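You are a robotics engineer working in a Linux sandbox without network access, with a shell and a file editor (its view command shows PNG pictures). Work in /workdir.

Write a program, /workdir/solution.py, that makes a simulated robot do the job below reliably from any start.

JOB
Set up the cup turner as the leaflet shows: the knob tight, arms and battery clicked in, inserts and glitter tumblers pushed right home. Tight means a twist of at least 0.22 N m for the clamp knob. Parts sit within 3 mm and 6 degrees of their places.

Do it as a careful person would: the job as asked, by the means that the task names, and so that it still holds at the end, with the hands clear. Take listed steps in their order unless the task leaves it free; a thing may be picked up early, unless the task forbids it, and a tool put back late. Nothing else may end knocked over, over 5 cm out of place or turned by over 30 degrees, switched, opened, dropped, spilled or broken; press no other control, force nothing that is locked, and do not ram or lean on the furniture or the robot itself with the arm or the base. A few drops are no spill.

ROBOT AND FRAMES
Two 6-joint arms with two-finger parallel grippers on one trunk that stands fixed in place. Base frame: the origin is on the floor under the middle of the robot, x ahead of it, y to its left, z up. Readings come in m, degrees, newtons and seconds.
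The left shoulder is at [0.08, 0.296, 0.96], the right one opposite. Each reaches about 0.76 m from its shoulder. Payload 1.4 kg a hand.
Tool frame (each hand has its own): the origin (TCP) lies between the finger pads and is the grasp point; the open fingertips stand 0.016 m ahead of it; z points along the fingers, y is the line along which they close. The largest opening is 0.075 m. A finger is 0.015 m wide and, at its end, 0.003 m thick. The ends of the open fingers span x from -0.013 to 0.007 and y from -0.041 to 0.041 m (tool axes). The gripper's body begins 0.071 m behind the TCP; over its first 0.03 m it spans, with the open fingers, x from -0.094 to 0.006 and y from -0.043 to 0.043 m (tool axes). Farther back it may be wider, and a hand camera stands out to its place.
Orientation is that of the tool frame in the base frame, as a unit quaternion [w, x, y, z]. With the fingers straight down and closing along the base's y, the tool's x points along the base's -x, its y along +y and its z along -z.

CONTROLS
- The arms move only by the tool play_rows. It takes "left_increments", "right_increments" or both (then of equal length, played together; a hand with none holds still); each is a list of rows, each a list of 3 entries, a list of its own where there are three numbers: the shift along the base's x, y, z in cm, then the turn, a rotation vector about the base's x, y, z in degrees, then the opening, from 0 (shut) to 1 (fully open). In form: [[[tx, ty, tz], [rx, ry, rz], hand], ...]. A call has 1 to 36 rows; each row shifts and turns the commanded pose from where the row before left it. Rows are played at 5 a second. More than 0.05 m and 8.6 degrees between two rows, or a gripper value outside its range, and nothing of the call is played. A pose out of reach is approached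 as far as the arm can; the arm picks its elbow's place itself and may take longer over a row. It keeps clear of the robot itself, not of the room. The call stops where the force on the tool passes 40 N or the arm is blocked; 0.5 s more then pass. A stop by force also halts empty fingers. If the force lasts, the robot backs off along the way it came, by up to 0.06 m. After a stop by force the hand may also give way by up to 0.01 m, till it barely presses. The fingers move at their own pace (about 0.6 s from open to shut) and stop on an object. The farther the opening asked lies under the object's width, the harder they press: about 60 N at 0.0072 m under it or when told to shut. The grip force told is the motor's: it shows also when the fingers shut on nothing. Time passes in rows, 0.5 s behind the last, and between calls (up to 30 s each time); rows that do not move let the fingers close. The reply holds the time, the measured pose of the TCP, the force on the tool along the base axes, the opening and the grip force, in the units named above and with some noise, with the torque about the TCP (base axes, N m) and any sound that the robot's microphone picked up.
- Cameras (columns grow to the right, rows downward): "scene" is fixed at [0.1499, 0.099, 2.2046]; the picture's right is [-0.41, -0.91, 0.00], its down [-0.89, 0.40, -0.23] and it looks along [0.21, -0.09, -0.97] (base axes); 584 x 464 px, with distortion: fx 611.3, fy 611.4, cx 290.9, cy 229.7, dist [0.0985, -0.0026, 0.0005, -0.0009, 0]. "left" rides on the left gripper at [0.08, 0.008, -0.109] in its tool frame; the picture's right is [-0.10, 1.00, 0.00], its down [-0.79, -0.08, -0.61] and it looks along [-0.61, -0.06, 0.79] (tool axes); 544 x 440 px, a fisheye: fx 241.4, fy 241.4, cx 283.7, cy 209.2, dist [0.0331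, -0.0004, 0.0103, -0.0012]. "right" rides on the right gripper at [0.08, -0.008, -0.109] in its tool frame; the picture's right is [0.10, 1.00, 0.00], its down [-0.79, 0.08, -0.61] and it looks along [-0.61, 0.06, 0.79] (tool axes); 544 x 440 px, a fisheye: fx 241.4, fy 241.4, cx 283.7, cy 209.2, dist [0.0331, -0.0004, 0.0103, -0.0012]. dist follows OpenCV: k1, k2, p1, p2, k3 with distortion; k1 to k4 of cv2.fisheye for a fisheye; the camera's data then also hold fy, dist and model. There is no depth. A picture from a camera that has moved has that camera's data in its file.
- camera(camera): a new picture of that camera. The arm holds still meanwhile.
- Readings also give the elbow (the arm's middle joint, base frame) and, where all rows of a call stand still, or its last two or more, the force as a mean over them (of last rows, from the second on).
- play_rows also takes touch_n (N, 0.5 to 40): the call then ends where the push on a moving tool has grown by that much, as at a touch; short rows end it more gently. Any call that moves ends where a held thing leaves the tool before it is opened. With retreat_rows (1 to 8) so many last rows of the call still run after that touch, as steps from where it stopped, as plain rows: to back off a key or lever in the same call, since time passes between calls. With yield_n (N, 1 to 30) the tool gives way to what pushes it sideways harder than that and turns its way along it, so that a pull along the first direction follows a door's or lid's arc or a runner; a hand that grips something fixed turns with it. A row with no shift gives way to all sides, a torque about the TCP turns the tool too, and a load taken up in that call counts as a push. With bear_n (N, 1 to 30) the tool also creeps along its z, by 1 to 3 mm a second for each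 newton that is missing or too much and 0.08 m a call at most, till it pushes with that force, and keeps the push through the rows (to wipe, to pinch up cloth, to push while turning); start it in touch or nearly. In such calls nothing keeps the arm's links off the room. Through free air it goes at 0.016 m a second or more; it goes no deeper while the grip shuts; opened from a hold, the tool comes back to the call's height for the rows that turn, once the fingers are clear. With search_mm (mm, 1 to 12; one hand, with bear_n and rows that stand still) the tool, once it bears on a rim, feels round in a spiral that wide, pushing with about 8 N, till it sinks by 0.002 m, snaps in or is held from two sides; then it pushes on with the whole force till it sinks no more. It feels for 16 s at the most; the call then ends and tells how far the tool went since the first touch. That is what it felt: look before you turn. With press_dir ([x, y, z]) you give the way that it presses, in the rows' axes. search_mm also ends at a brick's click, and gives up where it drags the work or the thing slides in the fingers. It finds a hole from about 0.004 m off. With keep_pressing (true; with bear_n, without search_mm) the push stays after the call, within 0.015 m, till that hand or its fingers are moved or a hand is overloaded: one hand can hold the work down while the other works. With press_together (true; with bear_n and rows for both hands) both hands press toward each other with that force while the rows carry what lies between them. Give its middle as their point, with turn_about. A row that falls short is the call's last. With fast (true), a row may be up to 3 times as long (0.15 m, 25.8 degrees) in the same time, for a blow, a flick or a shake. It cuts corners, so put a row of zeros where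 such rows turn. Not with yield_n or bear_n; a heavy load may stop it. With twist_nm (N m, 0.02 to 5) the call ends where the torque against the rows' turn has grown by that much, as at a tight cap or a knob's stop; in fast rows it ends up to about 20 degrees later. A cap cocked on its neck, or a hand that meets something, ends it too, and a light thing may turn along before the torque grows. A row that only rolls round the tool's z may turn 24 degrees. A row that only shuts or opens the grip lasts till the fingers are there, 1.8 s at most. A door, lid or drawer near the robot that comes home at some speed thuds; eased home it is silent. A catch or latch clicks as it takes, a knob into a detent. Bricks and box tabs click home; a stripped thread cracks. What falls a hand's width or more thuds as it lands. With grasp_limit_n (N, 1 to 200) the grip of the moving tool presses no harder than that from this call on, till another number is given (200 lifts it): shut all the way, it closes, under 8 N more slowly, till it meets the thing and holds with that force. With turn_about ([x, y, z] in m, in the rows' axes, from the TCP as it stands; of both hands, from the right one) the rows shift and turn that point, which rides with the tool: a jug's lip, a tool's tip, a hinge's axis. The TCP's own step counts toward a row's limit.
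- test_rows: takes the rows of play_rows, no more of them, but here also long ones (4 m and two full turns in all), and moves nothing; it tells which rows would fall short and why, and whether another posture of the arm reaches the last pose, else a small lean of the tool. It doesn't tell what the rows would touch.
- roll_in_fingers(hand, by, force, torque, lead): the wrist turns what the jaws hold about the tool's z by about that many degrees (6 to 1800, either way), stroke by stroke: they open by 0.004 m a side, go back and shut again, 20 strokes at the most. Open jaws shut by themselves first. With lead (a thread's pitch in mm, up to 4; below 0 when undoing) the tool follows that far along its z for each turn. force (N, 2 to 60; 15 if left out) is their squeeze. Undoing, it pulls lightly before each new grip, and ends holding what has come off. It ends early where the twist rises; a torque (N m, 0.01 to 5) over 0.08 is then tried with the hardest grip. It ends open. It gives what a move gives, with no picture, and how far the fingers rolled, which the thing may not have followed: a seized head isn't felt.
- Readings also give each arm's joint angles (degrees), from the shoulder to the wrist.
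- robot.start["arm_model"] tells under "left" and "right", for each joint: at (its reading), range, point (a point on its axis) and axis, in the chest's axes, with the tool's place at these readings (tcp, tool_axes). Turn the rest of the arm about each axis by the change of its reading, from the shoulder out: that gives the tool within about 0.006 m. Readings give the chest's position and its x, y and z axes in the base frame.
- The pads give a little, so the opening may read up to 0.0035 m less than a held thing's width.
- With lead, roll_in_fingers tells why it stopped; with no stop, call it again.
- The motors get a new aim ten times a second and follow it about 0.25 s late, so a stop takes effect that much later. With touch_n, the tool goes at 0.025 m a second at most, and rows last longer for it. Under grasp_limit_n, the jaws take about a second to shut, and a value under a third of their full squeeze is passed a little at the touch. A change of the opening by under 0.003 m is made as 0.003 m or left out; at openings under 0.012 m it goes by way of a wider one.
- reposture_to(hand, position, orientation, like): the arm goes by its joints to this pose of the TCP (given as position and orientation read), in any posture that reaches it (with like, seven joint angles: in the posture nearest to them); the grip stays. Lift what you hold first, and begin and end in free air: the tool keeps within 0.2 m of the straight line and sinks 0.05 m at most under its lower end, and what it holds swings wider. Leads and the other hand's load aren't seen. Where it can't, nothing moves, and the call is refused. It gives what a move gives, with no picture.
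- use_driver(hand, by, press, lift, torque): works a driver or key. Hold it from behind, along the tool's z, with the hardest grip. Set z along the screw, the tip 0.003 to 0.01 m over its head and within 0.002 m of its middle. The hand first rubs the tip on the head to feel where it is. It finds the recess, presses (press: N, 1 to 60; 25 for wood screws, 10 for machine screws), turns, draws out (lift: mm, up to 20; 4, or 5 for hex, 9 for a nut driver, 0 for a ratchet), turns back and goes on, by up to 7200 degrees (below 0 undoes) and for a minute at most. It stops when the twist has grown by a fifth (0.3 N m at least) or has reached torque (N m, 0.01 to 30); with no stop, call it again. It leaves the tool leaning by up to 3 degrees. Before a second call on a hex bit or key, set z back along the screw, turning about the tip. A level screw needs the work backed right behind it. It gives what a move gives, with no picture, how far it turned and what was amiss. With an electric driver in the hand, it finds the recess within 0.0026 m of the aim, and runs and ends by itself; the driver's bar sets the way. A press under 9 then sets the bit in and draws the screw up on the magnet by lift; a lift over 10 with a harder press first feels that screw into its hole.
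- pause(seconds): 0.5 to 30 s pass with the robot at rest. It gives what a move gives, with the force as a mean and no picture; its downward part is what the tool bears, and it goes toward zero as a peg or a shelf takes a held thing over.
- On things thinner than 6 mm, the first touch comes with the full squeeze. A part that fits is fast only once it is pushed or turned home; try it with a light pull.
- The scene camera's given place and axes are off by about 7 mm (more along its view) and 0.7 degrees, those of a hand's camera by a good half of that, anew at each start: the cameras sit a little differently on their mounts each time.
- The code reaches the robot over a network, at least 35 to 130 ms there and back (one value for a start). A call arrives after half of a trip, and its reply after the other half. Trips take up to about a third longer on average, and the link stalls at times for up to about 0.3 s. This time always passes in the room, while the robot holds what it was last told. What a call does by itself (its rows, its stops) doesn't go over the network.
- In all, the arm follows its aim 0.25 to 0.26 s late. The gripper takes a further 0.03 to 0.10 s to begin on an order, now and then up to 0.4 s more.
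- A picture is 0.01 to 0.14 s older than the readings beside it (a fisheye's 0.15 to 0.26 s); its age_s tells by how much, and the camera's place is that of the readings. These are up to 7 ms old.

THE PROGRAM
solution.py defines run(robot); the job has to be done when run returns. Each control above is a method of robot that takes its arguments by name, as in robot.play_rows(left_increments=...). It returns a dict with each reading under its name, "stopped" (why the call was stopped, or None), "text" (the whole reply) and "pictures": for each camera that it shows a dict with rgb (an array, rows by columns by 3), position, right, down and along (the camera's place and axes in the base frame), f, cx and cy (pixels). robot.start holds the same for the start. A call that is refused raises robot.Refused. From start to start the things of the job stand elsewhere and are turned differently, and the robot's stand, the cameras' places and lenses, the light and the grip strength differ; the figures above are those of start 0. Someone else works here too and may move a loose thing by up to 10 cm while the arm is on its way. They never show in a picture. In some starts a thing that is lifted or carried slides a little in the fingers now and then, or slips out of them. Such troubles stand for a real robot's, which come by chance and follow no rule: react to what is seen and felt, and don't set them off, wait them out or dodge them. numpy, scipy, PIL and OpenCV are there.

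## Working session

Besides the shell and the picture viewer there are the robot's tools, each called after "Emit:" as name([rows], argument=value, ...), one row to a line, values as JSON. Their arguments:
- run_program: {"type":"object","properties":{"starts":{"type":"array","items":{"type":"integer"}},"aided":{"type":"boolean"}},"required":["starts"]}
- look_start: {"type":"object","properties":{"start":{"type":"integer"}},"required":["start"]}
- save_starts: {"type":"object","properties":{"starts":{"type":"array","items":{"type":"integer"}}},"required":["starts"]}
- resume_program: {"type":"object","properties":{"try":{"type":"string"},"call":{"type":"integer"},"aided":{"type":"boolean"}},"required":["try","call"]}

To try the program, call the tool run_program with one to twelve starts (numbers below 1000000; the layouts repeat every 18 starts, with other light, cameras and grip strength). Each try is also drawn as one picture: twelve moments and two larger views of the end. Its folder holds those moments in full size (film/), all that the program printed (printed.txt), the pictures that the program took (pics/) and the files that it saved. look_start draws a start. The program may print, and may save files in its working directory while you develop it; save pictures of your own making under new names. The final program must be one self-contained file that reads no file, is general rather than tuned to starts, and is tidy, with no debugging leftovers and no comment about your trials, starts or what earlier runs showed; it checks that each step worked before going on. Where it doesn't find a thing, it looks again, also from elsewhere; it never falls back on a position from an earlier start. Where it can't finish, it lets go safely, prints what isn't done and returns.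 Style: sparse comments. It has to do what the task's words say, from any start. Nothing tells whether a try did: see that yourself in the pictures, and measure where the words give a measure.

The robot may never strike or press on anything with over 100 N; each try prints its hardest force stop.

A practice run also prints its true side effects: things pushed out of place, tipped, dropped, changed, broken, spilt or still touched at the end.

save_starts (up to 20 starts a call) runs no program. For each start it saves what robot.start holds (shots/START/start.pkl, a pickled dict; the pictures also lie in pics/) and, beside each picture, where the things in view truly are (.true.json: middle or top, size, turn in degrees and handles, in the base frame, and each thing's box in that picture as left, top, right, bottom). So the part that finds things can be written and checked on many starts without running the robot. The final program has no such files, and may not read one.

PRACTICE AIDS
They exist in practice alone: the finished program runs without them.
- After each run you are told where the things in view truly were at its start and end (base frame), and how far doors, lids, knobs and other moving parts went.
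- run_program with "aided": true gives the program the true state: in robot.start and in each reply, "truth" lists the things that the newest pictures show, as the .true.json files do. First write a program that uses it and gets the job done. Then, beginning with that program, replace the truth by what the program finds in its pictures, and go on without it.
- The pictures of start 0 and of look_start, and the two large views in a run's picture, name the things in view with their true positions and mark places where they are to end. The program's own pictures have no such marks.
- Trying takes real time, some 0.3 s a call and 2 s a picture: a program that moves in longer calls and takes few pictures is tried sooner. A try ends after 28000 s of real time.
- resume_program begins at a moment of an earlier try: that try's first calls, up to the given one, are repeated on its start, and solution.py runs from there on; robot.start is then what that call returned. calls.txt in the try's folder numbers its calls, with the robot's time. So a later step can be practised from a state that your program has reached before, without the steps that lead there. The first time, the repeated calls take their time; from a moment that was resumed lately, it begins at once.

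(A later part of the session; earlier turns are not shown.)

```bash
cd /workdir && cat dev/p3_hand.py dev/p4a_world.py
```

```text
# ---------------------------------------------------------------- the arms

FULL_WIDTH = 0.075
STIFFNESS = np.array([300.0, 390.0, 350.0, 15.0, 13.0, 9.5])
HAND_BALLS = np.array([(-44.5, 0, -185), (-44.5, 0, -130), (-44.5, 35, -80), (-44.5, -35, -80), (-20, 0, -35)]) * MM
BALL_RADII = np.array([45] * 5 + [86] + [57] * 4 + [55, 73, 34, 21, 21, 24]) * MM
BODY_BALLS = np.array([(79, 0, -119, 25), (-31, 0, -235, 61), (-61, 0, -68, 61), (-18, 0, -9, 44),
                       (-12, 32, -47, 31), (-12, -32, -47, 31)]) * MM
PLATFORM = (0, 0, 0.8265), (0.16, 0.432, 0.024), 0.0
DOWN = pose(R=np.diag([-1.0, 1.0, -1.0]))


class Trouble(Exception):
    pass


def spin(axis, angles):
    K = np.cross(np.eye(3), axis)
    a = np.asarray(angles)[..., None, None]
    return np.eye(3) + np.sin(a) * K + (1 - np.cos(a)) * K @ K


def angle_about(axis, a, b):
    return np.arctan2(np.cross(a, b) @ axis, (a * b).sum(-1) - (a @ axis) * (b @ axis))


class Linkage:
    """Forward and inverse kinematics of one arm, from the robot's own description."""

    def __init__(self, start, side):
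        model, used = start["arm_model"][side], [0, 1, 3, 4, 5, 6]
        chest = pose(start["chest position"], np.array(start["chest axes"], float).T)
        self.at, self.range = (np.array(model[k], float)[used] * DEG for k in ("at", "range"))
        self.points = apply(chest, np.array(model["point"], float)[used])
        self.axes = unit(np.array(model["axis"], float)[used] @ chest[:3, :3].T)
        self.tool = chest @ pose(model["tcp"], Rotation.from_matrix(np.array(model["tool_axes"]).T).as_matrix())
        self.wrist = self.points[5] + self.axes[5] * ((self.points[4] - self.points[5]) @ self.axes[5])

    def forward(self, q):
        """The tool's pose, and a point on and the direction of each joint's axis, for one posture or many."""
        T, points, axes = np.broadcast_to(np.eye(4), q.shape[:-1] + (4, 4)), [], []
        for k, (point, axis) in enumerate(zip(self.points, self.axes)):
            points.append(T[..., :3, :3] @ point + T[..., :3, 3])
            axes.append(T[..., :3, :3] @ axis)
            R = spin(axis, q[..., k] - self.at[k])
            T = T @ pose(point - R @ point, R)
        return T @ self.tool, np.stack(points, -2), np.stack(axes, -2)

    def inverse(self, T):
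        """Joint angles for one pose or many, and their least distance (degrees) from a limit."""
        P, A = self.points, self.axes
        D = T @ inv(self.tool)
        wrist = D[..., :3, :3] @ self.wrist + D[..., :3, 3] - P[0]
        swing = angle_about(A[0], self.wrist - P[0], wrist)
        back = spin(A[0], -swing)
        R, wrist = back @ D[..., :3, :3], (back @ wrist[..., None])[..., 0] + P[0]
        last = R @ A[5]
        a, b = A[1] @ A[5], A[1] @ np.cross(A[4], A[5])
        side = np.arctan2(b, a) - np.sign(b) * np.arccos(np.clip(last @ A[1] / np.hypot(a, b), -1, 1))
        pitch = angle_about(A[1], spin(A[4], side) @ A[5], last)
        rest = np.swapaxes(spin(A[1], pitch) @ spin(A[4], side), -1, -2) @ R
        roll = angle_about(A[5], A[4], rest @ A[4])
        reach = wrist - spin(A[1], pitch) @ (self.wrist - P[3]) - P[1]
        upper, lower, reach = (v - A[1] * (v @ A[1])[..., None] for v in (P[2] - P[1], P[3] - P[2], reach))
        bent = angle_about(A[1], upper, lower)
        cosine = ((reach ** 2).sum(-1) - upper @ upper - lower @ lower) / (2 * norm(upper) * norm(lower))
        elbow = np.sign(bent) * np.arccos(np.clip(cosine, -1, 1)) - bent
        shoulder = angle_about(A[1], upper + spin(A[1], elbow) @ lower, reach)
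        q = wrap(self.at + np.stack([swing, shoulder, elbow, pitch - shoulder - elbow, side, roll], -1), 2 * np.pi)
        room = np.minimum(q - self.range[:, 0], self.range[:, 1] - q).min(-1) / DEG
        return q, np.where(np.abs(cosine) < 1, room, -90.0)


class Calibration:
    """A Kalman filter for where the tool truly is, against where the motors say it is."""

    SPREAD = np.r_[[0.6 * DEG, 0.6 * DEG, 0.6 * DEG, 2 * DEG, 1.5 * DEG, 0.5 * DEG], [0.02 * DEG] * 2, [0.05 * DEG] * 4,
                   [3 * MM] * 3, 0.4 * DEG, 0.4 * DEG, 2.5 * DEG, 15 * MM, 15 * MM, 3 * MM, 0.2 * DEG, 0.2 * DEG, 1.5 * DEG]
    ROOM, PIVOT = slice(18, 24), np.array([0.45, 0, 0.8])
    LOCAL = np.r_[[0.7 * MM] * 3, [0.18 * DEG] * 3]

    def __init__(self, linkage):
        self.linkage = linkage
        self.state = np.zeros(30)
        self.state[8:10] = 0.1 * DEG
        self.cover = np.diag(np.r_[self.SPREAD, self.LOCAL] ** 2)
        self.anchor = linkage.tool

    def memory(self, read):
        distance, angle = gap(read, self.anchor)
        return np.exp(-distance / 0.15 - angle / 60)

    def basis(self, read, memory):
        _, P, A = self.linkage.forward(self.linkage.inverse(read)[0])
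        p, R = read[:3, 3], read[:3, :3]
        J = np.vstack([np.cross(A, p - P).T, A.T])
        masses = ((1, 12, (P[1] + P[2]) / 2), (2, 10, (P[2] + P[3]) / 2), (3, 6, (P[3] + P[4]) / 2), (5, 8, P[5] + 0.04 * R[:, 2]))
        load = [sum(w * np.cross(EZ, c - P[j]) @ A[j] for last, w, c in masses if j <= last) for j in range(6)]
        room = np.block([[np.eye(3), np.cross(np.eye(3), p - self.PIVOT).T], [np.zeros((3, 3)), np.eye(3)]])
        return np.hstack([J, J * load, block_diag(R, R), room, memory * np.eye(6)])

    def error(self, read):
        return self.basis(read, self.memory(read)) @ self.state

    def true(self, read):
        e = self.error(read)
        return pose(read[:3, 3] + e[:3], rot(e[3:]) @ read[:3, :3])

    def reading(self, true):
        read = true
        for _ in range(3):
            e = self.error(read)
            read = pose(true[:3, 3] - e[:3], rot(-e[3:]) @ true[:3, :3])
        return read

    def doubt(self, read):
        """The spread of the true pose, in the tool's axes."""
        memory = self.memory(read)
        B = block_diag(read[:3, :3].T, read[:3, :3].T) @ self.basis(read, memory)
        return np.linalg.cholesky(B @ self.cover @ B.T + np.diag(self.LOCAL ** 2) * (1.3 - memory ** 2))

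    def learn(self, read, true, cover):
        fade = np.r_[np.ones(24), np.full(6, min(self.memory(read), 0.85))]
        self.state, self.anchor = self.state * fade, read
        self.cover = self.cover * np.outer(fade, fade) + np.diag(np.r_[np.zeros(24), self.LOCAL ** 2] * (1 - fade ** 2))
        B, R = self.basis(read, 1.0), block_diag(true[:3, :3], true[:3, :3])
        gain = self.cover @ B.T @ np.linalg.inv(B @ self.cover @ B.T + R @ cover @ R.T)
        self.state = self.state + gain @ (np.r_[true[:3, 3] - read[:3, 3], rotvec(true @ inv(read))] - B @ self.state)
        self.cover = self.cover - gain @ B @ self.cover


class Link:
    """The line to the robot; keeps the newest readings, and whether a catch was heard to take."""

    def __init__(self, robot):
        self.robot, self.last, self.clicked = robot, robot.start, False

    def call(self, name, **arguments):
        try:
            reply = getattr(self.robot, name)(**arguments)
        except self.robot.Refused as refusal:
            raise Trouble("the robot refused a move (%s)" % refusal)
        if "left_position" in reply:
            self.last = reply
        for sound in re.findall("snap|click|pop", str(reply.get("heard"))):
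            self.clicked = sound != "pop"
        return reply


class Hand:
    """One arm. Poses given to it are true poses in the room; aim is its command in the motors' terms."""

    def __init__(self, link, side):
        self.link, self.side, self.sign = link, side, 1 if side == "left" else -1
        self.linkage = Linkage(link.last, side)
        self.calibration = Calibration(self.linkage)
        self.told_mount = inv(self.linkage.tool) @ camera_pose(link.last["pictures"][side])
        self.mount = self.told_mount
        self.update()
        self.aim = self.read
        self.opening = min(self.width / FULL_WIDTH, 1.0)
        self.held, self.held_width = None, None
        self.shunned = []

    def update(self):
        readings = self.link.last
        w, x, y, z = readings[self.side + "_orientation"]
        self.read = pose(readings[self.side + "_position"], Rotation.from_quat([x, y, z, w]).as_matrix())
        self.T = self.calibration.true(self.read)
        self.width = readings[self.side + "_width"]
        self.load, self.twist = norm(readings[self.side + "_ft_force"]), readings[self.side + "_torque"][2]

    def rows(self, aims):
        return [[((b - a)[:3, 3] * 100).tolist(), (rotvec(b @ inv(a)) / DEG).tolist(), float(self.opening)]
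                for a, b in zip(aims, aims[1:])]

    def may(self, path):
        """Whether the robot would let the arm through these poses."""
        picks = np.unique(np.linspace(len(path) - 1, 0, 34).astype(int))
        rows = self.rows([self.aim] + [self.calibration.reading(path[k]) for k in picks])
        return "fall short" not in self.link.call("test_rows", **{self.side + "_increments": rows})["text"]

    def play(self, aims, rest=0, beside=None, **options):
        """Run through these commanded poses, one row each; beside is another hand with its last command."""
        aims = list(aims) + [aims[-1] if len(aims) else self.aim] * rest
        plans = {self: aims}
        if beside:
            plans[beside[0]] = [blend(beside[0].aim, beside[1], (k + 1) / len(aims)) for k in range(len(aims))]
        for first in range(0, len(aims), 36):
            batches = {hand: [hand.aim] + plan[first:first + 36] for hand, plan in plans.items()}
            rows = {hand.side + "_increments": hand.rows(batch) for hand, batch in batches.items()}
            reply = self.link.call("play_rows", **rows, **options)
            if any("out of reach" in key for key in reply):
                reply["stopped"] = reply["stopped"] or "out of reach"
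            for hand, batch in batches.items():
                hand.update()
                hand.aim = hand.read if reply["stopped"] else batch[-1]
            if self.held and ("left the tool" in (reply["stopped"] or "") or self.width < self.held_width - 6 * MM):
                part = self.drop()
                part.lost, part.T = True, moved(part.T, min(0, TABLE_LEVEL + 0.08 - part.T[2, 3]) * EZ)
                raise Trouble("the %s fell from the %s hand" % (part.kind, self.side))
            if reply["stopped"] and not options:
                raise Trouble("the %s hand was held up (%s)" % (self.side, reply["stopped"]))
            if reply["stopped"]:
                break
        return reply

    def hold(self, part):
        part.attach(self)
        self.held, self.held_width = part, self.width

    def drop(self):
        part, self.held = self.held, None
        part.attach(None)
        return part

    def rows_along(self, path, speed):
        """Poses along a path of commanded poses, at speed (m per row), gentle at both ends."""
        path = [self.aim] + list(path)
        lengths = [max(d / speed, a / min(7.5, speed * 400)) for d, a in map(gap, path, path[1:])]
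        marks = np.r_[0, np.cumsum(lengths) + 1e-9 * np.arange(1, len(path))]
        pace = np.ones(int(np.ceil(marks[-1] + 1.2)) if marks[-1] > 1 else 1)
        pace[[0, -1]] = 0.4
        aims = []
        for s in np.cumsum(pace) / pace.sum() * marks[-1]:
            k = min(np.searchsorted(marks, s), len(path) - 1)
            aims.append(blend(path[k - 1], path[k], (s - marks[k - 1]) / (marks[k] - marks[k - 1])))
        return aims

    def go(self, *path, speed=0.03, rest=0, **options):
        return self.play(self.rows_along([self.calibration.reading(T) for T in path], speed), rest, **options)

    def follow(self, path, speed):
        """Go along a path, keeping the lead that the command has over the tool."""
        lead = inv(self.read) @ self.aim
        return self.play(self.rows_along([self.calibration.reading(T) @ lead for T in path], speed))

    def step(self, by, speed=0.012):
        return self.play(self.rows_along([moved(self.aim, by)], speed))

    def creep(self, T, way, marks):
        """Come up to T along way by these marks (mm short of it), steering by the readings against the friction."""
        for left in marks:
            error = T[:3, 3] - way * left * MM - self.T[:3, 3]
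            along = way * (error @ way)
            aim = pose(self.aim[:3, 3] + 0.9 * along + 0.7 * (error - along),
                       rot(0.6 * rotvec(T @ inv(self.T))) @ self.aim[:3, :3])
            self.play(self.rows_along([aim], 0.012))

    def strained(self, aim, force, point):
        """The command under which the soft joints, at rest under aim, press with this force at that point."""
        q = self.linkage.inverse(aim)[0]
        _, points, axes = self.linkage.forward(q)
        return self.linkage.forward(q + (axes * np.cross(point - points, force)).sum(1) / STIFFNESS)[0]

    def relax(self):
        self.play(self.rows_along([self.read], 0.006))

    def preshape(self, width):
        self.opening = float(np.clip(width / FULL_WIDTH, 0, 1))

    def jaws(self, width):
        self.preshape(width)
        self.play([self.aim])

    def picture(self):
        picture = self.link.call("camera", camera=self.side)["pictures"][self.side]
        view = View(picture, camera_pose(picture))
        view.hand, view.read, view.width = self, view.T @ inv(self.told_mount), self.width
        return view

    def place(self, view):
        view.T = self.calibration.true(view.read) @ self.mount
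        view.own = gripper_parts(inv(self.mount), view.width, view) + [new_part("neck", inv(self.mount), view)]

    def find_mount(self, views):
        """Measure where the camera sits on the hand from the outlines of the fingers."""
        backdrop, sigma = new_part("backdrop", np.eye(4)), spread((3, 3, 6), 0.25)
        fingers = [gripper_parts(np.eye(4), view.width) for view in views]
        camera = copy.copy(views[0])
        camera.T, camera.own = self.told_mount, []
        locate(camera, camera, fingers[0][:2], fingers[0] + [backdrop], sigma)
        edge_sets = []
        for view, parts in zip(views, fingers):
            camera.smooth = view.smooth
            edge_sets.append(Edges(camera, parts[:2], parts + [backdrop], 4))
            edge_sets[-1].weight[edge_sets[-1].sides[:, 0] == edge_sets[-1].sides[:, 1]] = 0
        adjust(edge_sets, {camera: (self.told_mount, sigma)})
        self.mount = camera.T

    def reaches(self, T):
        """Degrees to spare in the tightest joint, or mm to the robot's own body if less; for one pose or many."""
        q, room = self.linkage.inverse(T)
        centres = BODY_BALLS[:, :3] @ np.swapaxes(T[..., :3, :3], -1, -2) + T[..., None, :3, 3]
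        gaps = []
        for middle, half, radius in (PLATFORM, (self.linkage.points[0], (0, 0, 0.04), 0.055)):
            out = np.abs(centres - middle) - half
            gaps.append(norm(np.maximum(out, 0), axis=-1) - radius - BODY_BALLS[:, 3] - 5 * MM)
        return np.minimum(np.minimum(room, q[..., 2] / DEG - 20), np.min(gaps, (0, -1)) / MM)

    def balls(self, T):
        """Centres of the balls that cover the arm, for one pose or many."""
        P = self.linkage.forward(self.linkage.inverse(T)[0])[1]
        links = [P[..., j, :] + (P[..., j + 1, :] - P[..., j, :]) * k / 5 for j, n in ((1, 5), (2, 6)) for k in range(n)]
        return np.stack(links + [T[..., :3, :3] @ p + T[..., :3, 3] for p in HAND_BALLS], -2)

    def bulk(self):
        return gripper_parts(self.T, self.width) + [new_part("wrist", self.T)] + [self.held] * bool(self.held)

    def skin(self):
        own = np.vstack([finger_skin(max(self.width, self.opening * FULL_WIDTH)), BODY_SKIN])
        return np.vstack([own, apply(self.held.local, SKINS[self.held.kind])]) if self.held else own


def apart(a, b):
    """The gap between two arms, given their balls."""
    return (norm(a[..., None, :] - b[..., None, :, :], axis=-1) - BALL_RADII - BALL_RADII[:, None]).min((-1, -2))

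# ---------------------------------------------------------------- the work place

ASIDES = [np.zeros(3)] + [apply(turn(EZ, a), (far, 0, 0.01)) for far in (0.02, 0.05) for a in (180, 135, 225, 90, 270, 45, 315, 0)]


def clearance(points, parts, most=0.03):
    """The least distance from the parts of each set of points (n, m, 3), up to most."""
    least = np.full(len(points), most)
    flat = points.reshape(-1, 3)
    low, high = flat.min(0) - most, flat.max(0) + most
    for part in parts:
        T = part.T
        corners = apply(T, part.shape.corners)
        a, b = corners.min(0), corners.max(0)
        if (a < high).all() and (b > low).all():
            near = np.nonzero(((flat > a - most) & (flat < b + most)).all(1))[0]
            if len(near):
                np.minimum.at(least, near // points.shape[1], part.shape.distance(apply(inv(T), flat[near])))
    return least


def swept(poses, points):
    poses = np.asarray(poses)
    return points @ np.swapaxes(poses[:, :3, :3], 1, 2) + poses[:, None, :3, 3]


def line(A, B, step=0.015):
    distance, angle = gap(A, B)
    n = int(max(distance / step, angle / 6)) + 1
    return [blend(A, B, (k + 1) / n) for k in range(n)]


def resting(T, mm, degrees, tilt=0.15):
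    """The spread of a thing that lies on something."""
    return spread((mm, mm, 0.15 + 0.6 * tilt), (tilt, tilt, degrees), level(T))


class World:
    """What the program believes about the table, kept up to date by the hands' pictures."""

    def __init__(self, robot):
        self.link = Link(robot)
        self.hands = [Hand(self.link, side) for side in ("left", "right")]
        self.board, self.base = None, None
        self.fixtures, self.parts = [], []

    def set_board(self, T):
        self.board = new_part("board", T)
        self.fixtures = [self.board] + [new_part(kind, np.eye(4), self.board) for kind in ("table", "leaflet", "wall")]

    def other(self, hand):
        return self.hands[1 - self.hands.index(hand)]

    def lying(self, but=()):
        return [part for part in self.parts if not isinstance(part.parent, Hand) and part not in but]

    def known(self, but=()):
        return [part for part in self.lying(but) if not (part.lost or part.parent and part.parent.lost)]

    def obstacles(self, hand, but=()):
        return self.fixtures + self.lying(but) + self.other(hand).bulk()

    def group(self, part):
        return [part] + [child for child in self.parts if child.parent is part and not child.lost]

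    def look(self, hand, *sought):
        return self.register(hand.picture(), *sought)

    def register(self, view, *sought):
        """Fit the hand, the parts and what it holds to a picture; sought parts may be further off."""
        hand = view.hand
        hand.place(view)
        if hand.held:
            view.own.append(new_part(hand.held.kind, inv(hand.mount) @ hand.held.local, view))
        scene = self.scenery(hand)
        doubt = adjoint(inv(hand.mount)) @ hand.calibration.doubt(view.read)
        free = {view: (view.local, doubt), **{part: (part.local, part.slack) for part in self.known()}}
        unsure = [member for part in sought if norm(part.slack[:3]) > 4 * MM for member in self.group(part)]
        for scale in (1, 2.5):
            view.local = free[view][0]
            if locate(view, view, [self.board] + self.known(unsure), scene, doubt * scale) > 0.4:
                free[view] = free[view][0], doubt * scale
                break
        for part in sought:
            locate(view, part, self.group(part), scene, part.slack)
        edges = Edges(view, [self.board] + self.known(), scene, 4)
        counts = dict(zip(edges.parts, np.bincount(edges.who, minlength=len(edges.parts))))
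        free = {thing: prior for thing, prior in free.items()
                if thing is view or thing in sought or sum(counts.get(p, 0) for p in self.group(thing)) >= 10}
        cover = adjust([edges], free, (2.0, 1.4, 1.0, 1.0))
        view.quality = edges.quality()
        view.seen = {part: (counts[part], edges.quality(edges.who == k)) for k, part in enumerate(edges.parts)}
        for thing, (prior, _) in free.items():
            if view.quality < 0.28 or thing is not view and view.seen[thing][1] < 0.25:
                thing.local = prior
            elif thing is view:
                carry = adjoint(hand.mount)
                hand.calibration.learn(view.read, view.T @ inv(hand.mount), carry @ cover[view] @ carry.T)
            else:
                floor = resting(thing.T, 0.4, 0.3, 0.03) if thing.parent is None else spread(0.15, 0.2)
                thing.slack = np.linalg.cholesky(cover[thing] + floor @ floor.T)
        hand.update()
        if hand.held:
            rider = view.own[-1]
            fits, before = [], rider.local
            for scale in (1, 4):
                rider.local = before
                fits.append((locate(view, rider, [rider], scene, hand.held.slack * scale) - 0.03 * scale, rider.local))
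                if fits[0][0] > 0.5:
                    break
            view.held_quality, rider.local = max(fits, key=lambda fit: fit[0])
            hand.held.local = hand.mount @ rider.local
        return view

    def scenery(self, hand):
        return self.fixtures[:2] + self.known() + self.other(hand).bulk()

    def raised(self, hand, T, height):
        """T brought up to that height, and drawn towards the shoulder if need be."""
        T = moved(T, max(0, height - T[2, 3]) * EZ)
        inward = unit((hand.linkage.points[0] - T[:3, 3]) * (1, 1, 0))
        options = np.array([moved(T, inward * 0.015 * k) for k in range(12)])
        return options[np.argmax(hand.reaches(options) > 2)]

    def route(self, hand, goal, margin=0.02):
        """A free way to the goal: up, across, down."""
        start, points, obstacles = hand.T, hand.skin(), self.obstacles(hand)
        ends = clearance(swept([start, goal], points), obstacles) - 1.5 * MM

        def free(path):
            path = np.array(path)
            away = [norm(path[:, :3, 3] - T[:3, 3], axis=1) for T in (start, goal)]
            needed = np.minimum(margin, np.minimum(ends[0] + 0.08 * away[0], ends[1] + 0.08 * away[1]))
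            q, room = hand.linkage.inverse(path)
            if room.min() <= 0 or np.abs(np.diff(q, axis=0, prepend=q[:1])).max() > 20 * DEG:
                return False
            return (clearance(swept(path, points), obstacles) > needed).all()

        def way_up(T, height):
            if T[2, 3] >= height:
                return [T]
            for aside in ASIDES:
                bend = moved(T, aside)
                path = [T] + line(T, bend)[:len(aside.nonzero()[0]) * 9] + line(bend, self.raised(hand, bend, height))
                if free(path):
                    return path
            return None

        def swing(qa, qb):
            n = int(np.abs(qb - qa).max() / (3 * DEG)) + 2
            return list(hand.linkage.forward(qa + np.outer(np.arange(1, n + 1) / n, qb - qa))[0])

        def candidates():
            pairs, rng = [], np.random.default_rng(0)
            near = norm((goal - start)[:2, 3]) < 0.06
            for height in np.r_[[0, 0.82] * int(near), np.arange(0.85, 1.07, 0.03)]:
                up = way_up(start, height)
                down = up and way_up(goal, height)
                if down:
                    pairs.append((up, down, hand.linkage.inverse(np.array([up[-1], down[-1]]))[0]))
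                    yield up, swing(*pairs[-1][2]), down
                    yield up, line(up[-1], down[-1]), down
            for k in range(60 * bool(pairs)):
                up, down, (qa, qb) = pairs[rng.integers(len(pairs))]
                via = qa + rng.uniform(size=6) * (qb - qa) + rng.normal(size=6) * (5 + k / 3) * DEG
                yield up, swing(qa, via) + swing(via, qb), down

        for up, across, down in candidates():
            path = up[1:] + across[:-1] + down[::-1]
            if free(across) and hand.may(path):
                return path
        return None

    def travel(self, hand, goal, speed=0.04):
        path = self.route(hand, goal)
        if path is None:
            raise Trouble("no free way for the %s hand" % hand.side)
        hand.go(*path, speed=speed)
        if gap(hand.T, goal)[0] > 0.025:
            raise Trouble("the %s hand was held up on its way" % hand.side)

    def park(self, hand):
        y = np.clip(self.board.T[1, 3] + hand.sign * 0.46, -0.42, 0.48)
        goal = pose((0.26, y, 1.0)) @ turn(EY, -10) @ DOWN
        if gap(hand.T, goal)[0] > 0.03:
            self.travel(hand, goal)
```

```bash
cd /workdir && cat dev/p4d_survey.py dev/p5_grasp.py
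```

```text
def find_board(views):
    """The pose at which a rectangle of the board's size is bluest against a band round it."""
    step, top = 0.008, TABLE_LEVEL + BOARD_THICKNESS * MM
    x, y = np.meshgrid(np.arange(0.05, 0.85, step), np.arange(-0.8, 0.8, step), indexing="ij")
    grid = np.stack([x, y, np.full_like(x, top)], -1)
    total, count = np.zeros_like(x), np.ones_like(x)
    for view in views:
        uv, eye = view.project(grid), view.T[:3, 3]
        seen = view.inside(uv) & np.isinf(cast(view.own, eye, unit(grid - eye).reshape(-1, 3))[0]).reshape(x.shape)
        colour = np.log(view.sample(uv) + 0.05)
        total += seen * np.clip(colour[..., 2] - colour[..., 0], -0.4, 0.4)
        count += seen
    best = []
    for yaw in np.arange(-30, 30.1, 1.0):
        patch = np.stack(np.meshgrid(np.arange(-40, 41), np.arange(-70, 71), [0], indexing="ij"), -1)[:, :, 0] * step
        out = (np.abs(apply(turn(EZ, -yaw), patch)[..., :2]) - np.array(BOARD_SIZE) * MM / 2).max(-1)
        kernel = np.clip(-out / step, -1, 1) * (np.abs(out) < 0.04)
        score = cv2.filter2D(total / count, -1, kernel / np.abs(kernel).sum(), borderType=cv2.BORDER_CONSTANT)
        best.append((score.max(), tuple(grid.reshape(-1, 3)[score.argmax()]), yaw))
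    score, at, yaw = max(best)
    return pose(at) @ turn(EZ, yaw), score


def calibrate(world, views):
    """Set the board, and both hands against it, from their first pictures."""
    for hand in world.hands:
        hand.find_mount([view for view in views if view.hand is hand])
    for view in views:
        view.hand.place(view)
    world.set_board(find_board(views)[0])
    for hand in world.hands:
        own, trials = [view for view in views if view.hand is hand], []
        for first in range(len(own)):
            hand.calibration = Calibration(hand.linkage)
            trials.append((sum(world.register(view).quality for view in own[first:] + own[:first]), hand.calibration))
        hand.calibration = max(trials, key=lambda trial: trial[0])[1]
    drift = np.mean([hand.calibration.state[Calibration.ROOM] for hand in world.hands], 0) * (1, 1, 0, 0, 0, 1)
    world.board.T = pose(Calibration.PIVOT) @ exp6(-drift) @ pose(-Calibration.PIVOT) @ world.board.T
    for hand in world.hands:
        hand.calibration.state[Calibration.ROOM] -= drift
    for view in views:
        world.register(view)


# Where the left hand looks from first (x, y, z, yaw, tilt); the right hand mirrors it.
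OUTLOOKS = [(0.27, 0.38, 1.0, -15, 20), (0.30, 0.12, 0.99, -35, 22), (0.40, 0.12, 0.96, 5, 12),
            (0.42, 0.33, 0.95, -45, 10), (0.32, 0.33, 0.93, 15, 18)]
ROUNDS = ("base", "red blue insert insert rest rest", "red blue insert insert pan pan motor motor battery bar arm arm knob")
SURE = 0.75


def leaning(point, yaw, tilt):
    return pose(point) @ turn(EZ, yaw) @ turn(EY, -tilt) @ DOWN


def look_round(world):
    views = []
    outlooks = {hand: [leaning((x, 0.05 + hand.sign * y, z), hand.sign * yaw, tilt) for x, y, z, yaw, tilt in OUTLOOKS]
                for hand in world.hands}
    for hand in world.hands:
        hand.go(outlooks[hand][0])
    for hand in world.hands:
        for T, opening in zip(outlooks[hand], itertools.cycle((1.0, 0.6))):
            hand.opening = opening
            hand.go(T, speed=0.04, rest=2)
            views.append(hand.picture())
        hand.go(outlooks[hand][0])
    return views


def survey(world):
    """Find the board and all that lies on it."""
    views, merits = look_round(world), {}
    calibrate(world, views)
    for kinds in ROUNDS:
        world.parts = [part for part in world.parts if part.kind in FLAT]
        finder = Finder(world, views)
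        for kind in kinds.split():
            merit, T = finder.find(kind, None, turn(EX, -90 * (kind == "battery")))
            part = new_part(kind, T if merit else world.board.T @ T)
            part.slack, part.lost, merits[part] = resting(T, 1.5, 1.5, 0.15 if kind in FLAT else 1), merit < 0.3, merit
            world.parts.append(part)
            if not part.lost:
                finder.add(part)
            if kind == "base":
                world.base = part
                if merit < SURE:
                    seek(world, part, views)
        for view in views:
            world.register(view)
    LOG("SURVEY", " ".join("%s %.2f" % (p.kind, merits[p]) for p in world.parts))
    world.parts = [part for part in world.parts if not (part.kind == "rest" and part.lost)]
    for part in world.parts:
        if merits[part] < SURE and part.kind not in FLAT:
            seek(world, part)


def peek(world, point, earlier=(), hidden=()):
    """Take a picture of that point, from another side than the earlier ones."""
    options = []
    for hand, yaw, tilt, far in itertools.product(world.hands, range(-90, 91, 30), (0, 20, 40), (140, 190)):
        T = leaning(point, yaw, tilt) @ shift(x=-35, z=-far)
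        eye, room = (T @ hand.mount)[:3, 3], hand.reaches(T)
        if room > 8 and T[2, 3] > TABLE_LEVEL + 0.16 and clearance(swept([T], hand.skin()), world.fixtures + world.lying())[0] > 0.025:
            blocked = cast(world.lying(hidden), eye, unit(point - eye)[None])[0][0] < norm(point - eye) - 0.03
            fresh = min([norm(eye - view.T[:3, 3]) for view in earlier] + [0.15])
            cost = 3 * bool(hand.held) + 3 * blocked - 20 * fresh + 10 / room + far / 100 + gap(hand.T, T)[0]
            options.append((cost, len(options), hand, T))
    for _, _, hand, T in sorted(options)[:6]:
        world.park(world.other(hand))
        hand.opening = hand.opening if hand.held else 1.0
        if world.route(hand, T):
            world.travel(hand, T)
            return hand
    return None


def relocate(world, part, views, near):
    """Put the part where these pictures show it; tells whether they do."""
    finder = Finder(world, views, world.group(part))
    stayed, found = finder.confirm(part.kind, part.T), finder.find(part.kind, near, part.T)
    merit, T = stayed if stayed[0] + 0.12 > found[0] else found
    LOG("  relocate", part.kind, len(views), "stayed %.2f found %.2f" % (stayed[0], found[0]), P6(inv(part.T) @ found[1]))
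    if merit > SURE - 0.15 * (len(views) > 2):
        part.T, part.lost = T, False
        part.slack = resting(T, 1.5, 1.5, 0.1 if part.kind in FLAT else 1)
        return True
    return False


def seek(world, part, views=()):
    """Look for a part from round about where it was, and then all over the table."""
    views, here = list(views), np.r_[part.T[:2, 3], world.board.T[2, 3] + 0.02]
    around = [apply(world.board.T, (x, y, 0.02)) for x in (-0.11, 0.09) for y in (-0.42, -0.21, 0, 0.21, 0.42)]
    part.lost = True
    for point in [here] * 3 + sorted(around, key=lambda p: norm(p - here)):
        hand = peek(world, point, views, world.group(part))
        if hand:
            views.append(world.look(hand))
            if relocate(world, part, views[-4:], point):
                world.register(views[-1], part)
                return
    raise Trouble("the %s is nowhere to be seen" % part.kind)


def inspect(world, hand, part):
    """Make sure of a part that may have been moved; tells whether it lies about where it was thought to."""
    before, part.slack = part.T, resting(part.T, 3, 3, 0.1 if part.kind in FLAT else 1)
    view = world.look(hand, part)
    if relocate(world, part, [view], part.T[:3, 3]):
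        world.register(view, part)
    else:
        seek(world, part, [view])
        return False
    distance, angle = gap(before, part.T)
    return distance < 0.006 and angle < 8

# ---------------------------------------------------------------- grasps

PAD_AHEAD = 10.0
HOVER = 0.05


def round_pinches(places, width, step=15):
    return [((x, 0, 0), T[:3, 1], width, cost) for x, cost in places for T in turns(EX, step, 180)]


# Point between the pads, closing axis, width (mm) and how little it is liked.
PINCHES = {
    "base": [((BLOCK_X, POST_Y, 80), axis, 14, 0) for axis in (EX, EY)],
    "motor": [((0, 0, 12), EY, 46, 0), ((0, 0, 22), EY, 46, 0.5), ((0, 0, 24), EX, 49.6, 1.0)],
    "bar": [((0, y, z), EX, 27.4, abs(y) / 40 + (z - 4) / 3) for y in (-50, -25, 0, 25, 50) for z in (4, 6)],
    "knob": [((0, 0, 4), T[:3, 1], 29.4, 0) for T in turns(EZ, 60, 180)]
    + [((0, 0, 5), T[:3, 0], 33.5, 1.5) for T in turns(EZ, 60, 180)],
    "pan": [((x, 0, 2), EY, 58, abs(x) / 50) for x in (-25, 0, 25)]
    + [((x, 0, 6), EX, 2, 2.5) for x in (-51, 51)],
    "arm": [((39, 0, 0), axis, 24, 0) for axis in (EY, EZ)] + round_pinches([(15, 1.5)], 15.8),
    "insert": round_pinches([(-6, 0)], 50),
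    "red": round_pinches([(-15, 0)], 56.2),
    "blue": round_pinches([(-15, 0)], 56.2),
    "battery": [((0, 0, 9), EY, 30, 0), ((0, -4, 7), EX, 44, 0.3), ((0, -4, 0), EZ, 42, 0.6)],
}
SYMMETRIES = {"motor": [np.eye(4)], "bar": turns(EZ, 180), "knob": turns(EZ, 15), "pan": turns(EZ, 180),
              "arm": turns(EX, 90), "insert": turns(EX, 15), "red": turns(EX, 15), "blue": turns(EX, 15),
              "battery": [np.eye(4)]}
STANCES = {"motor": [shift(z=31)], "bar": [shift(z=5)], "pan": [shift(z=8.5)],
           "knob": [shift(z=10.5), shift(z=14.7) @ turn(EX, 90)], "arm": [shift(z=12)],
           "battery": [shift(z=21), shift(z=15) @ turn(EX, -90)],
           "insert": [shift(z=26) @ turn(EY, a) for a in (-90, 90)],
           "red": [shift(z=50) @ turn(EY, -90)], "blue": [shift(z=50) @ turn(EY, -90)]}


class Grasps:
    """All the ways to take one kind of part: the tool's poses in the part's frame."""

    def __init__(self, kind):
        found = []
        for point, axis, width, cost in PINCHES[kind]:
            first = unit(np.cross(axis, EX if abs(axis[0]) < 0.01 else EZ))
            for y in (axis, -axis):
                start = pose(np.array(point) * MM, np.c_[np.cross(y, first), y, first])
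                found += [(start @ T @ shift(z=-PAD_AHEAD), width * MM, cost) for T in turns(EY, 10)]
        T, width, cost = map(np.array, zip(*found))
        free = clearance(swept(T, BODY_SKIN), [new_part(kind, np.eye(4))]) > 6 * MM
        self.T, self.width, self.cost = T[free], width[free], cost[free] / 2
        hands = [np.vstack([finger_skin(w + 6 * MM), BODY_SKIN]) for w in self.width]
        hull = ConvexHull(hands[0]).vertices
        self.outline = np.array([apply(T, points[hull]) for T, points in zip(self.T, hands)])


def awkwardness(hand, tools, lift=HOVER):
    """How awkward each of these poses is for the hand; inf where it can't be had."""
    tilt = np.arccos(np.clip(-tools[:, 2, 2], -1, 1)) / DEG
    cost = np.full(len(tools), np.inf)
    k = np.nonzero(tilt < 66)[0]
    tools = tools[k]
    room = np.minimum(hand.reaches(tools), hand.reaches(tools + pose(lift * EZ) - np.eye(4)) + 3)
    awkward = ((tilt[k] - 20) / 40) ** 2 + 8 / np.maximum(room, 1) + 2 * tools[:, 2, 1] ** 2
    for T in hand.shunned:
        awkward += 4 * (norm(tools[:, :3, 3] - T[:3, 3], axis=1) < 0.04) * ((tools[:, :3, :3] * T[:3, :3]).sum((1, 2)) > 2.85)
    cost[k] = np.where(room > 4, awkward, np.inf)
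    return cost


class Place:
    """A pose for a part, and the straight way that it is moved to get there."""

    def __init__(self, T, way=-EZ, run=0.0, final=False, floor=TABLE_LEVEL):
        self.T, self.way, self.run, self.final, self.floor = T, way, run, final, floor


class Move:
    """One lift of a part: the hand, its grasp, where it goes, the room beside the fingers, and how far they draw it in."""

    def __init__(self, hand, grasp, width, place, room, aside=0.0):
        self.hand, self.grasp, self.width, self.place, self.room, self.aside = hand, grasp, width, place, room, aside


class Planner:
    LIFT_COST = 5.0

    def __init__(self, world):
        self.world = world
        self.grasps = {kind: Grasps(kind) for kind in PINCHES}

    def finger_room(self, hand, part, place, grasp, width, gaps=(8, 5, 3)):
        """How far (m) the fingers can open to each side there, or 0 if the hand doesn't fit."""
        obstacles = self.world.fixtures + self.world.lying([part])
        tool = place.T @ grasp
        poses = [moved(tool, EZ * h) for h in (0, 0.015, 0.03, HOVER)]
        poses += [moved(tool, -place.way * s) for s in np.arange(place.run, 0, -0.015)]
        if (clearance(swept(poses, BODY_SKIN), obstacles).min() < 7 * MM
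                or min(hand.reaches(hand.calibration.reading(poses[k])) for k in (0, 2)) < 2):
            return 0
        for side in np.array(gaps) * MM:
            fingers = swept(poses, finger_skin(min(width + 2 * side, FULL_WIDTH)))
            if clearance(fingers, obstacles[:2]).min() > 1.2 * MM and clearance(fingers, obstacles[2:]).min() > 2.5 * MM:
                return side
        return 0

    def spots(self, part, keep_out, count=9):
        """Free places on the board or the table, far from other things and from each other."""
        grid = np.array([(x, y, 0) for x in range(-165, 136, 20) for y in range(-480, 481, 20)]) * MM
        inside = np.array(BOARD_SIZE) * MM / 2 - np.abs(grid[:, :2])
        grid[inside.min(1) < 0, 2] = -BOARD_THICKNESS * MM
        grid = apply(self.world.board.T, grid)
        others = np.vstack([apply(p.T, SKINS[p.kind]) for p in self.world.lying([part]) + keep_out])
        room = np.minimum(cKDTree(others[:, :2]).query(grid[:, :2])[0], np.abs(inside.min(1)) + 0.012)
        merit = np.minimum(room, 0.07) - 0.1 * np.abs(grid[:, 0] - 0.36) - 0.03 * np.abs(grid[:, 1])
        found = []
        for k in np.argsort(-merit):
            if room[k] > 0.028 and len(found) < count and all(norm(grid[k] - p) > 0.07 for p in found):
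                found.append(grid[k])
        return found

    def stops(self, part, keep_out=(), final=False):
        """Places where the part could be put down."""
        stances = [max(twins(part.kind, S), key=lambda T: T[2, :3] @ part.T[2, :3]) for S in STANCES[part.kind]]
        poses = np.array([pose(p) @ Y @ S for p in self.spots(part, list(keep_out)) for Y in turns(EZ, 15) for S in stances])
        points = swept(poses, SKINS[part.kind][::3])
        free = clearance(points, self.world.lying([part]) + list(keep_out) + self.world.fixtures[2:]) > 0.014
        local = apply(inv(self.world.board.T), points)
        inside = (np.array(BOARD_SIZE) * MM / 2 - np.abs(local[..., :2])).min(-1)
        flat = np.where(local[..., 2].min(1) > -4 * MM, inside.min(1) > -4 * MM, inside.max(1) < -6 * MM)
        good = free & flat & (local[..., 0].min(1) > -0.195)
        return [Place(T, final=final, floor=z) for T, z in zip(poses[good], points[good, :, 2].min(1))]

    def chain(self, part, places, lifts, aside):
        """The cheapest series of at most that many lifts from where the part lies to a final place."""
        grasps, hands = self.grasps[part.kind], self.world.hands
        places = [Place(moved(part.T, aside * EX))] + places
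        cost = np.array([np.hstack([awkwardness(hand, place.T @ grasps.T) + grasps.cost for hand in hands]) for place in places])
        cost[np.tile([(grasps.outline @ place.T[2, :3]).min(1) + place.T[2, 3] < place.floor + MM for place in places], 2)] = np.inf
        if aside:
            across = (np.abs((part.T @ grasps.T)[:, 0, 1]) > 0.9) & (grasps.width + 2 * aside < FULL_WIDTH - 8 * MM)
            cost[0, ~np.tile(across, 2)] = np.inf
        final = np.array([place.final for place in places])
        rooms, n = {}, len(grasps.T)
        for _ in range(2500):
            to_go, choices = np.where(final, 0.0, np.inf), []
            for _ in range(lifts):
                arrive = cost + to_go[:, None]
                total = cost + arrive[1:].min(0) + self.LIFT_COST
                choices.append((total.argmin(1), arrive[1:].argmin(0) + 1))
                to_go = np.where(final, 0.0, total.min(1))
            if np.isinf(to_go[0]):
                break
            here, moves, known = 0, [], len(rooms)
            for best, target in reversed(choices):
                g, there = best[here], target[best[here]]
                hand, grasp, width = hands[g // n], grasps.T[g % n], grasps.width[g % n]
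                for end in {here, there} - {end for end in (here, there) if (end, g) in rooms}:
                    gaps = [aside / MM + 4] if aside and not end else (8, 5, 3)
                    rooms[end, g] = self.finger_room(hand, part, places[end], grasp, width, gaps)
                    cost[end, g] += 0.3 * max(0.008 / rooms[end, g] - 1, 0) if rooms[end, g] else np.inf
                moves.append(Move(hand, grasp, width, places[there], rooms[here, g], aside))
                here = there
                if final[here]:
                    break
            if known == len(rooms):
                return to_go[0], moves
        return np.inf, []

    def next_move(self, part, goals):
        """The first lift on the way to a goal. A part too near the robot is drawn away from it by the closing fingers."""
        cost, moves = self.chain(part, goals, 1, 0)
        for aside in (0, 0.018):
            if cost > (100 if aside else 2 * self.LIFT_COST + 2):
                cost, moves = self.chain(part, goals + self.stops(part), 4, aside)
        if not moves:
            raise Trouble("there is no way to take the " + part.kind)
        LOG("PLAN", part.kind, "%.1f" % cost, [(m.hand.side, describe(m.place.T @ m.grasp), P6(m.grasp), m.room, m.aside) for m in moves])
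        return moves[0]

    def onward(self, hand, *choices):
        """Where to take the held part, as it lies in the fingers: the easiest place of the first choice that has one."""
        part = hand.held
        grasp = inv(part.local)
        for places in (choice() for choice in choices):
            costs = awkwardness(hand, np.array([place.T @ grasp for place in places]).reshape(-1, 4, 4), 0.03)
            for k in np.argsort(costs)[:30]:
                room = np.isfinite(costs[k]) and self.finger_room(hand, part, places[k], grasp, hand.width, (8, 5, 3, 2))
                if room:
                    return places[k], room
        raise Trouble("there is nowhere to put the " + part.kind)
```

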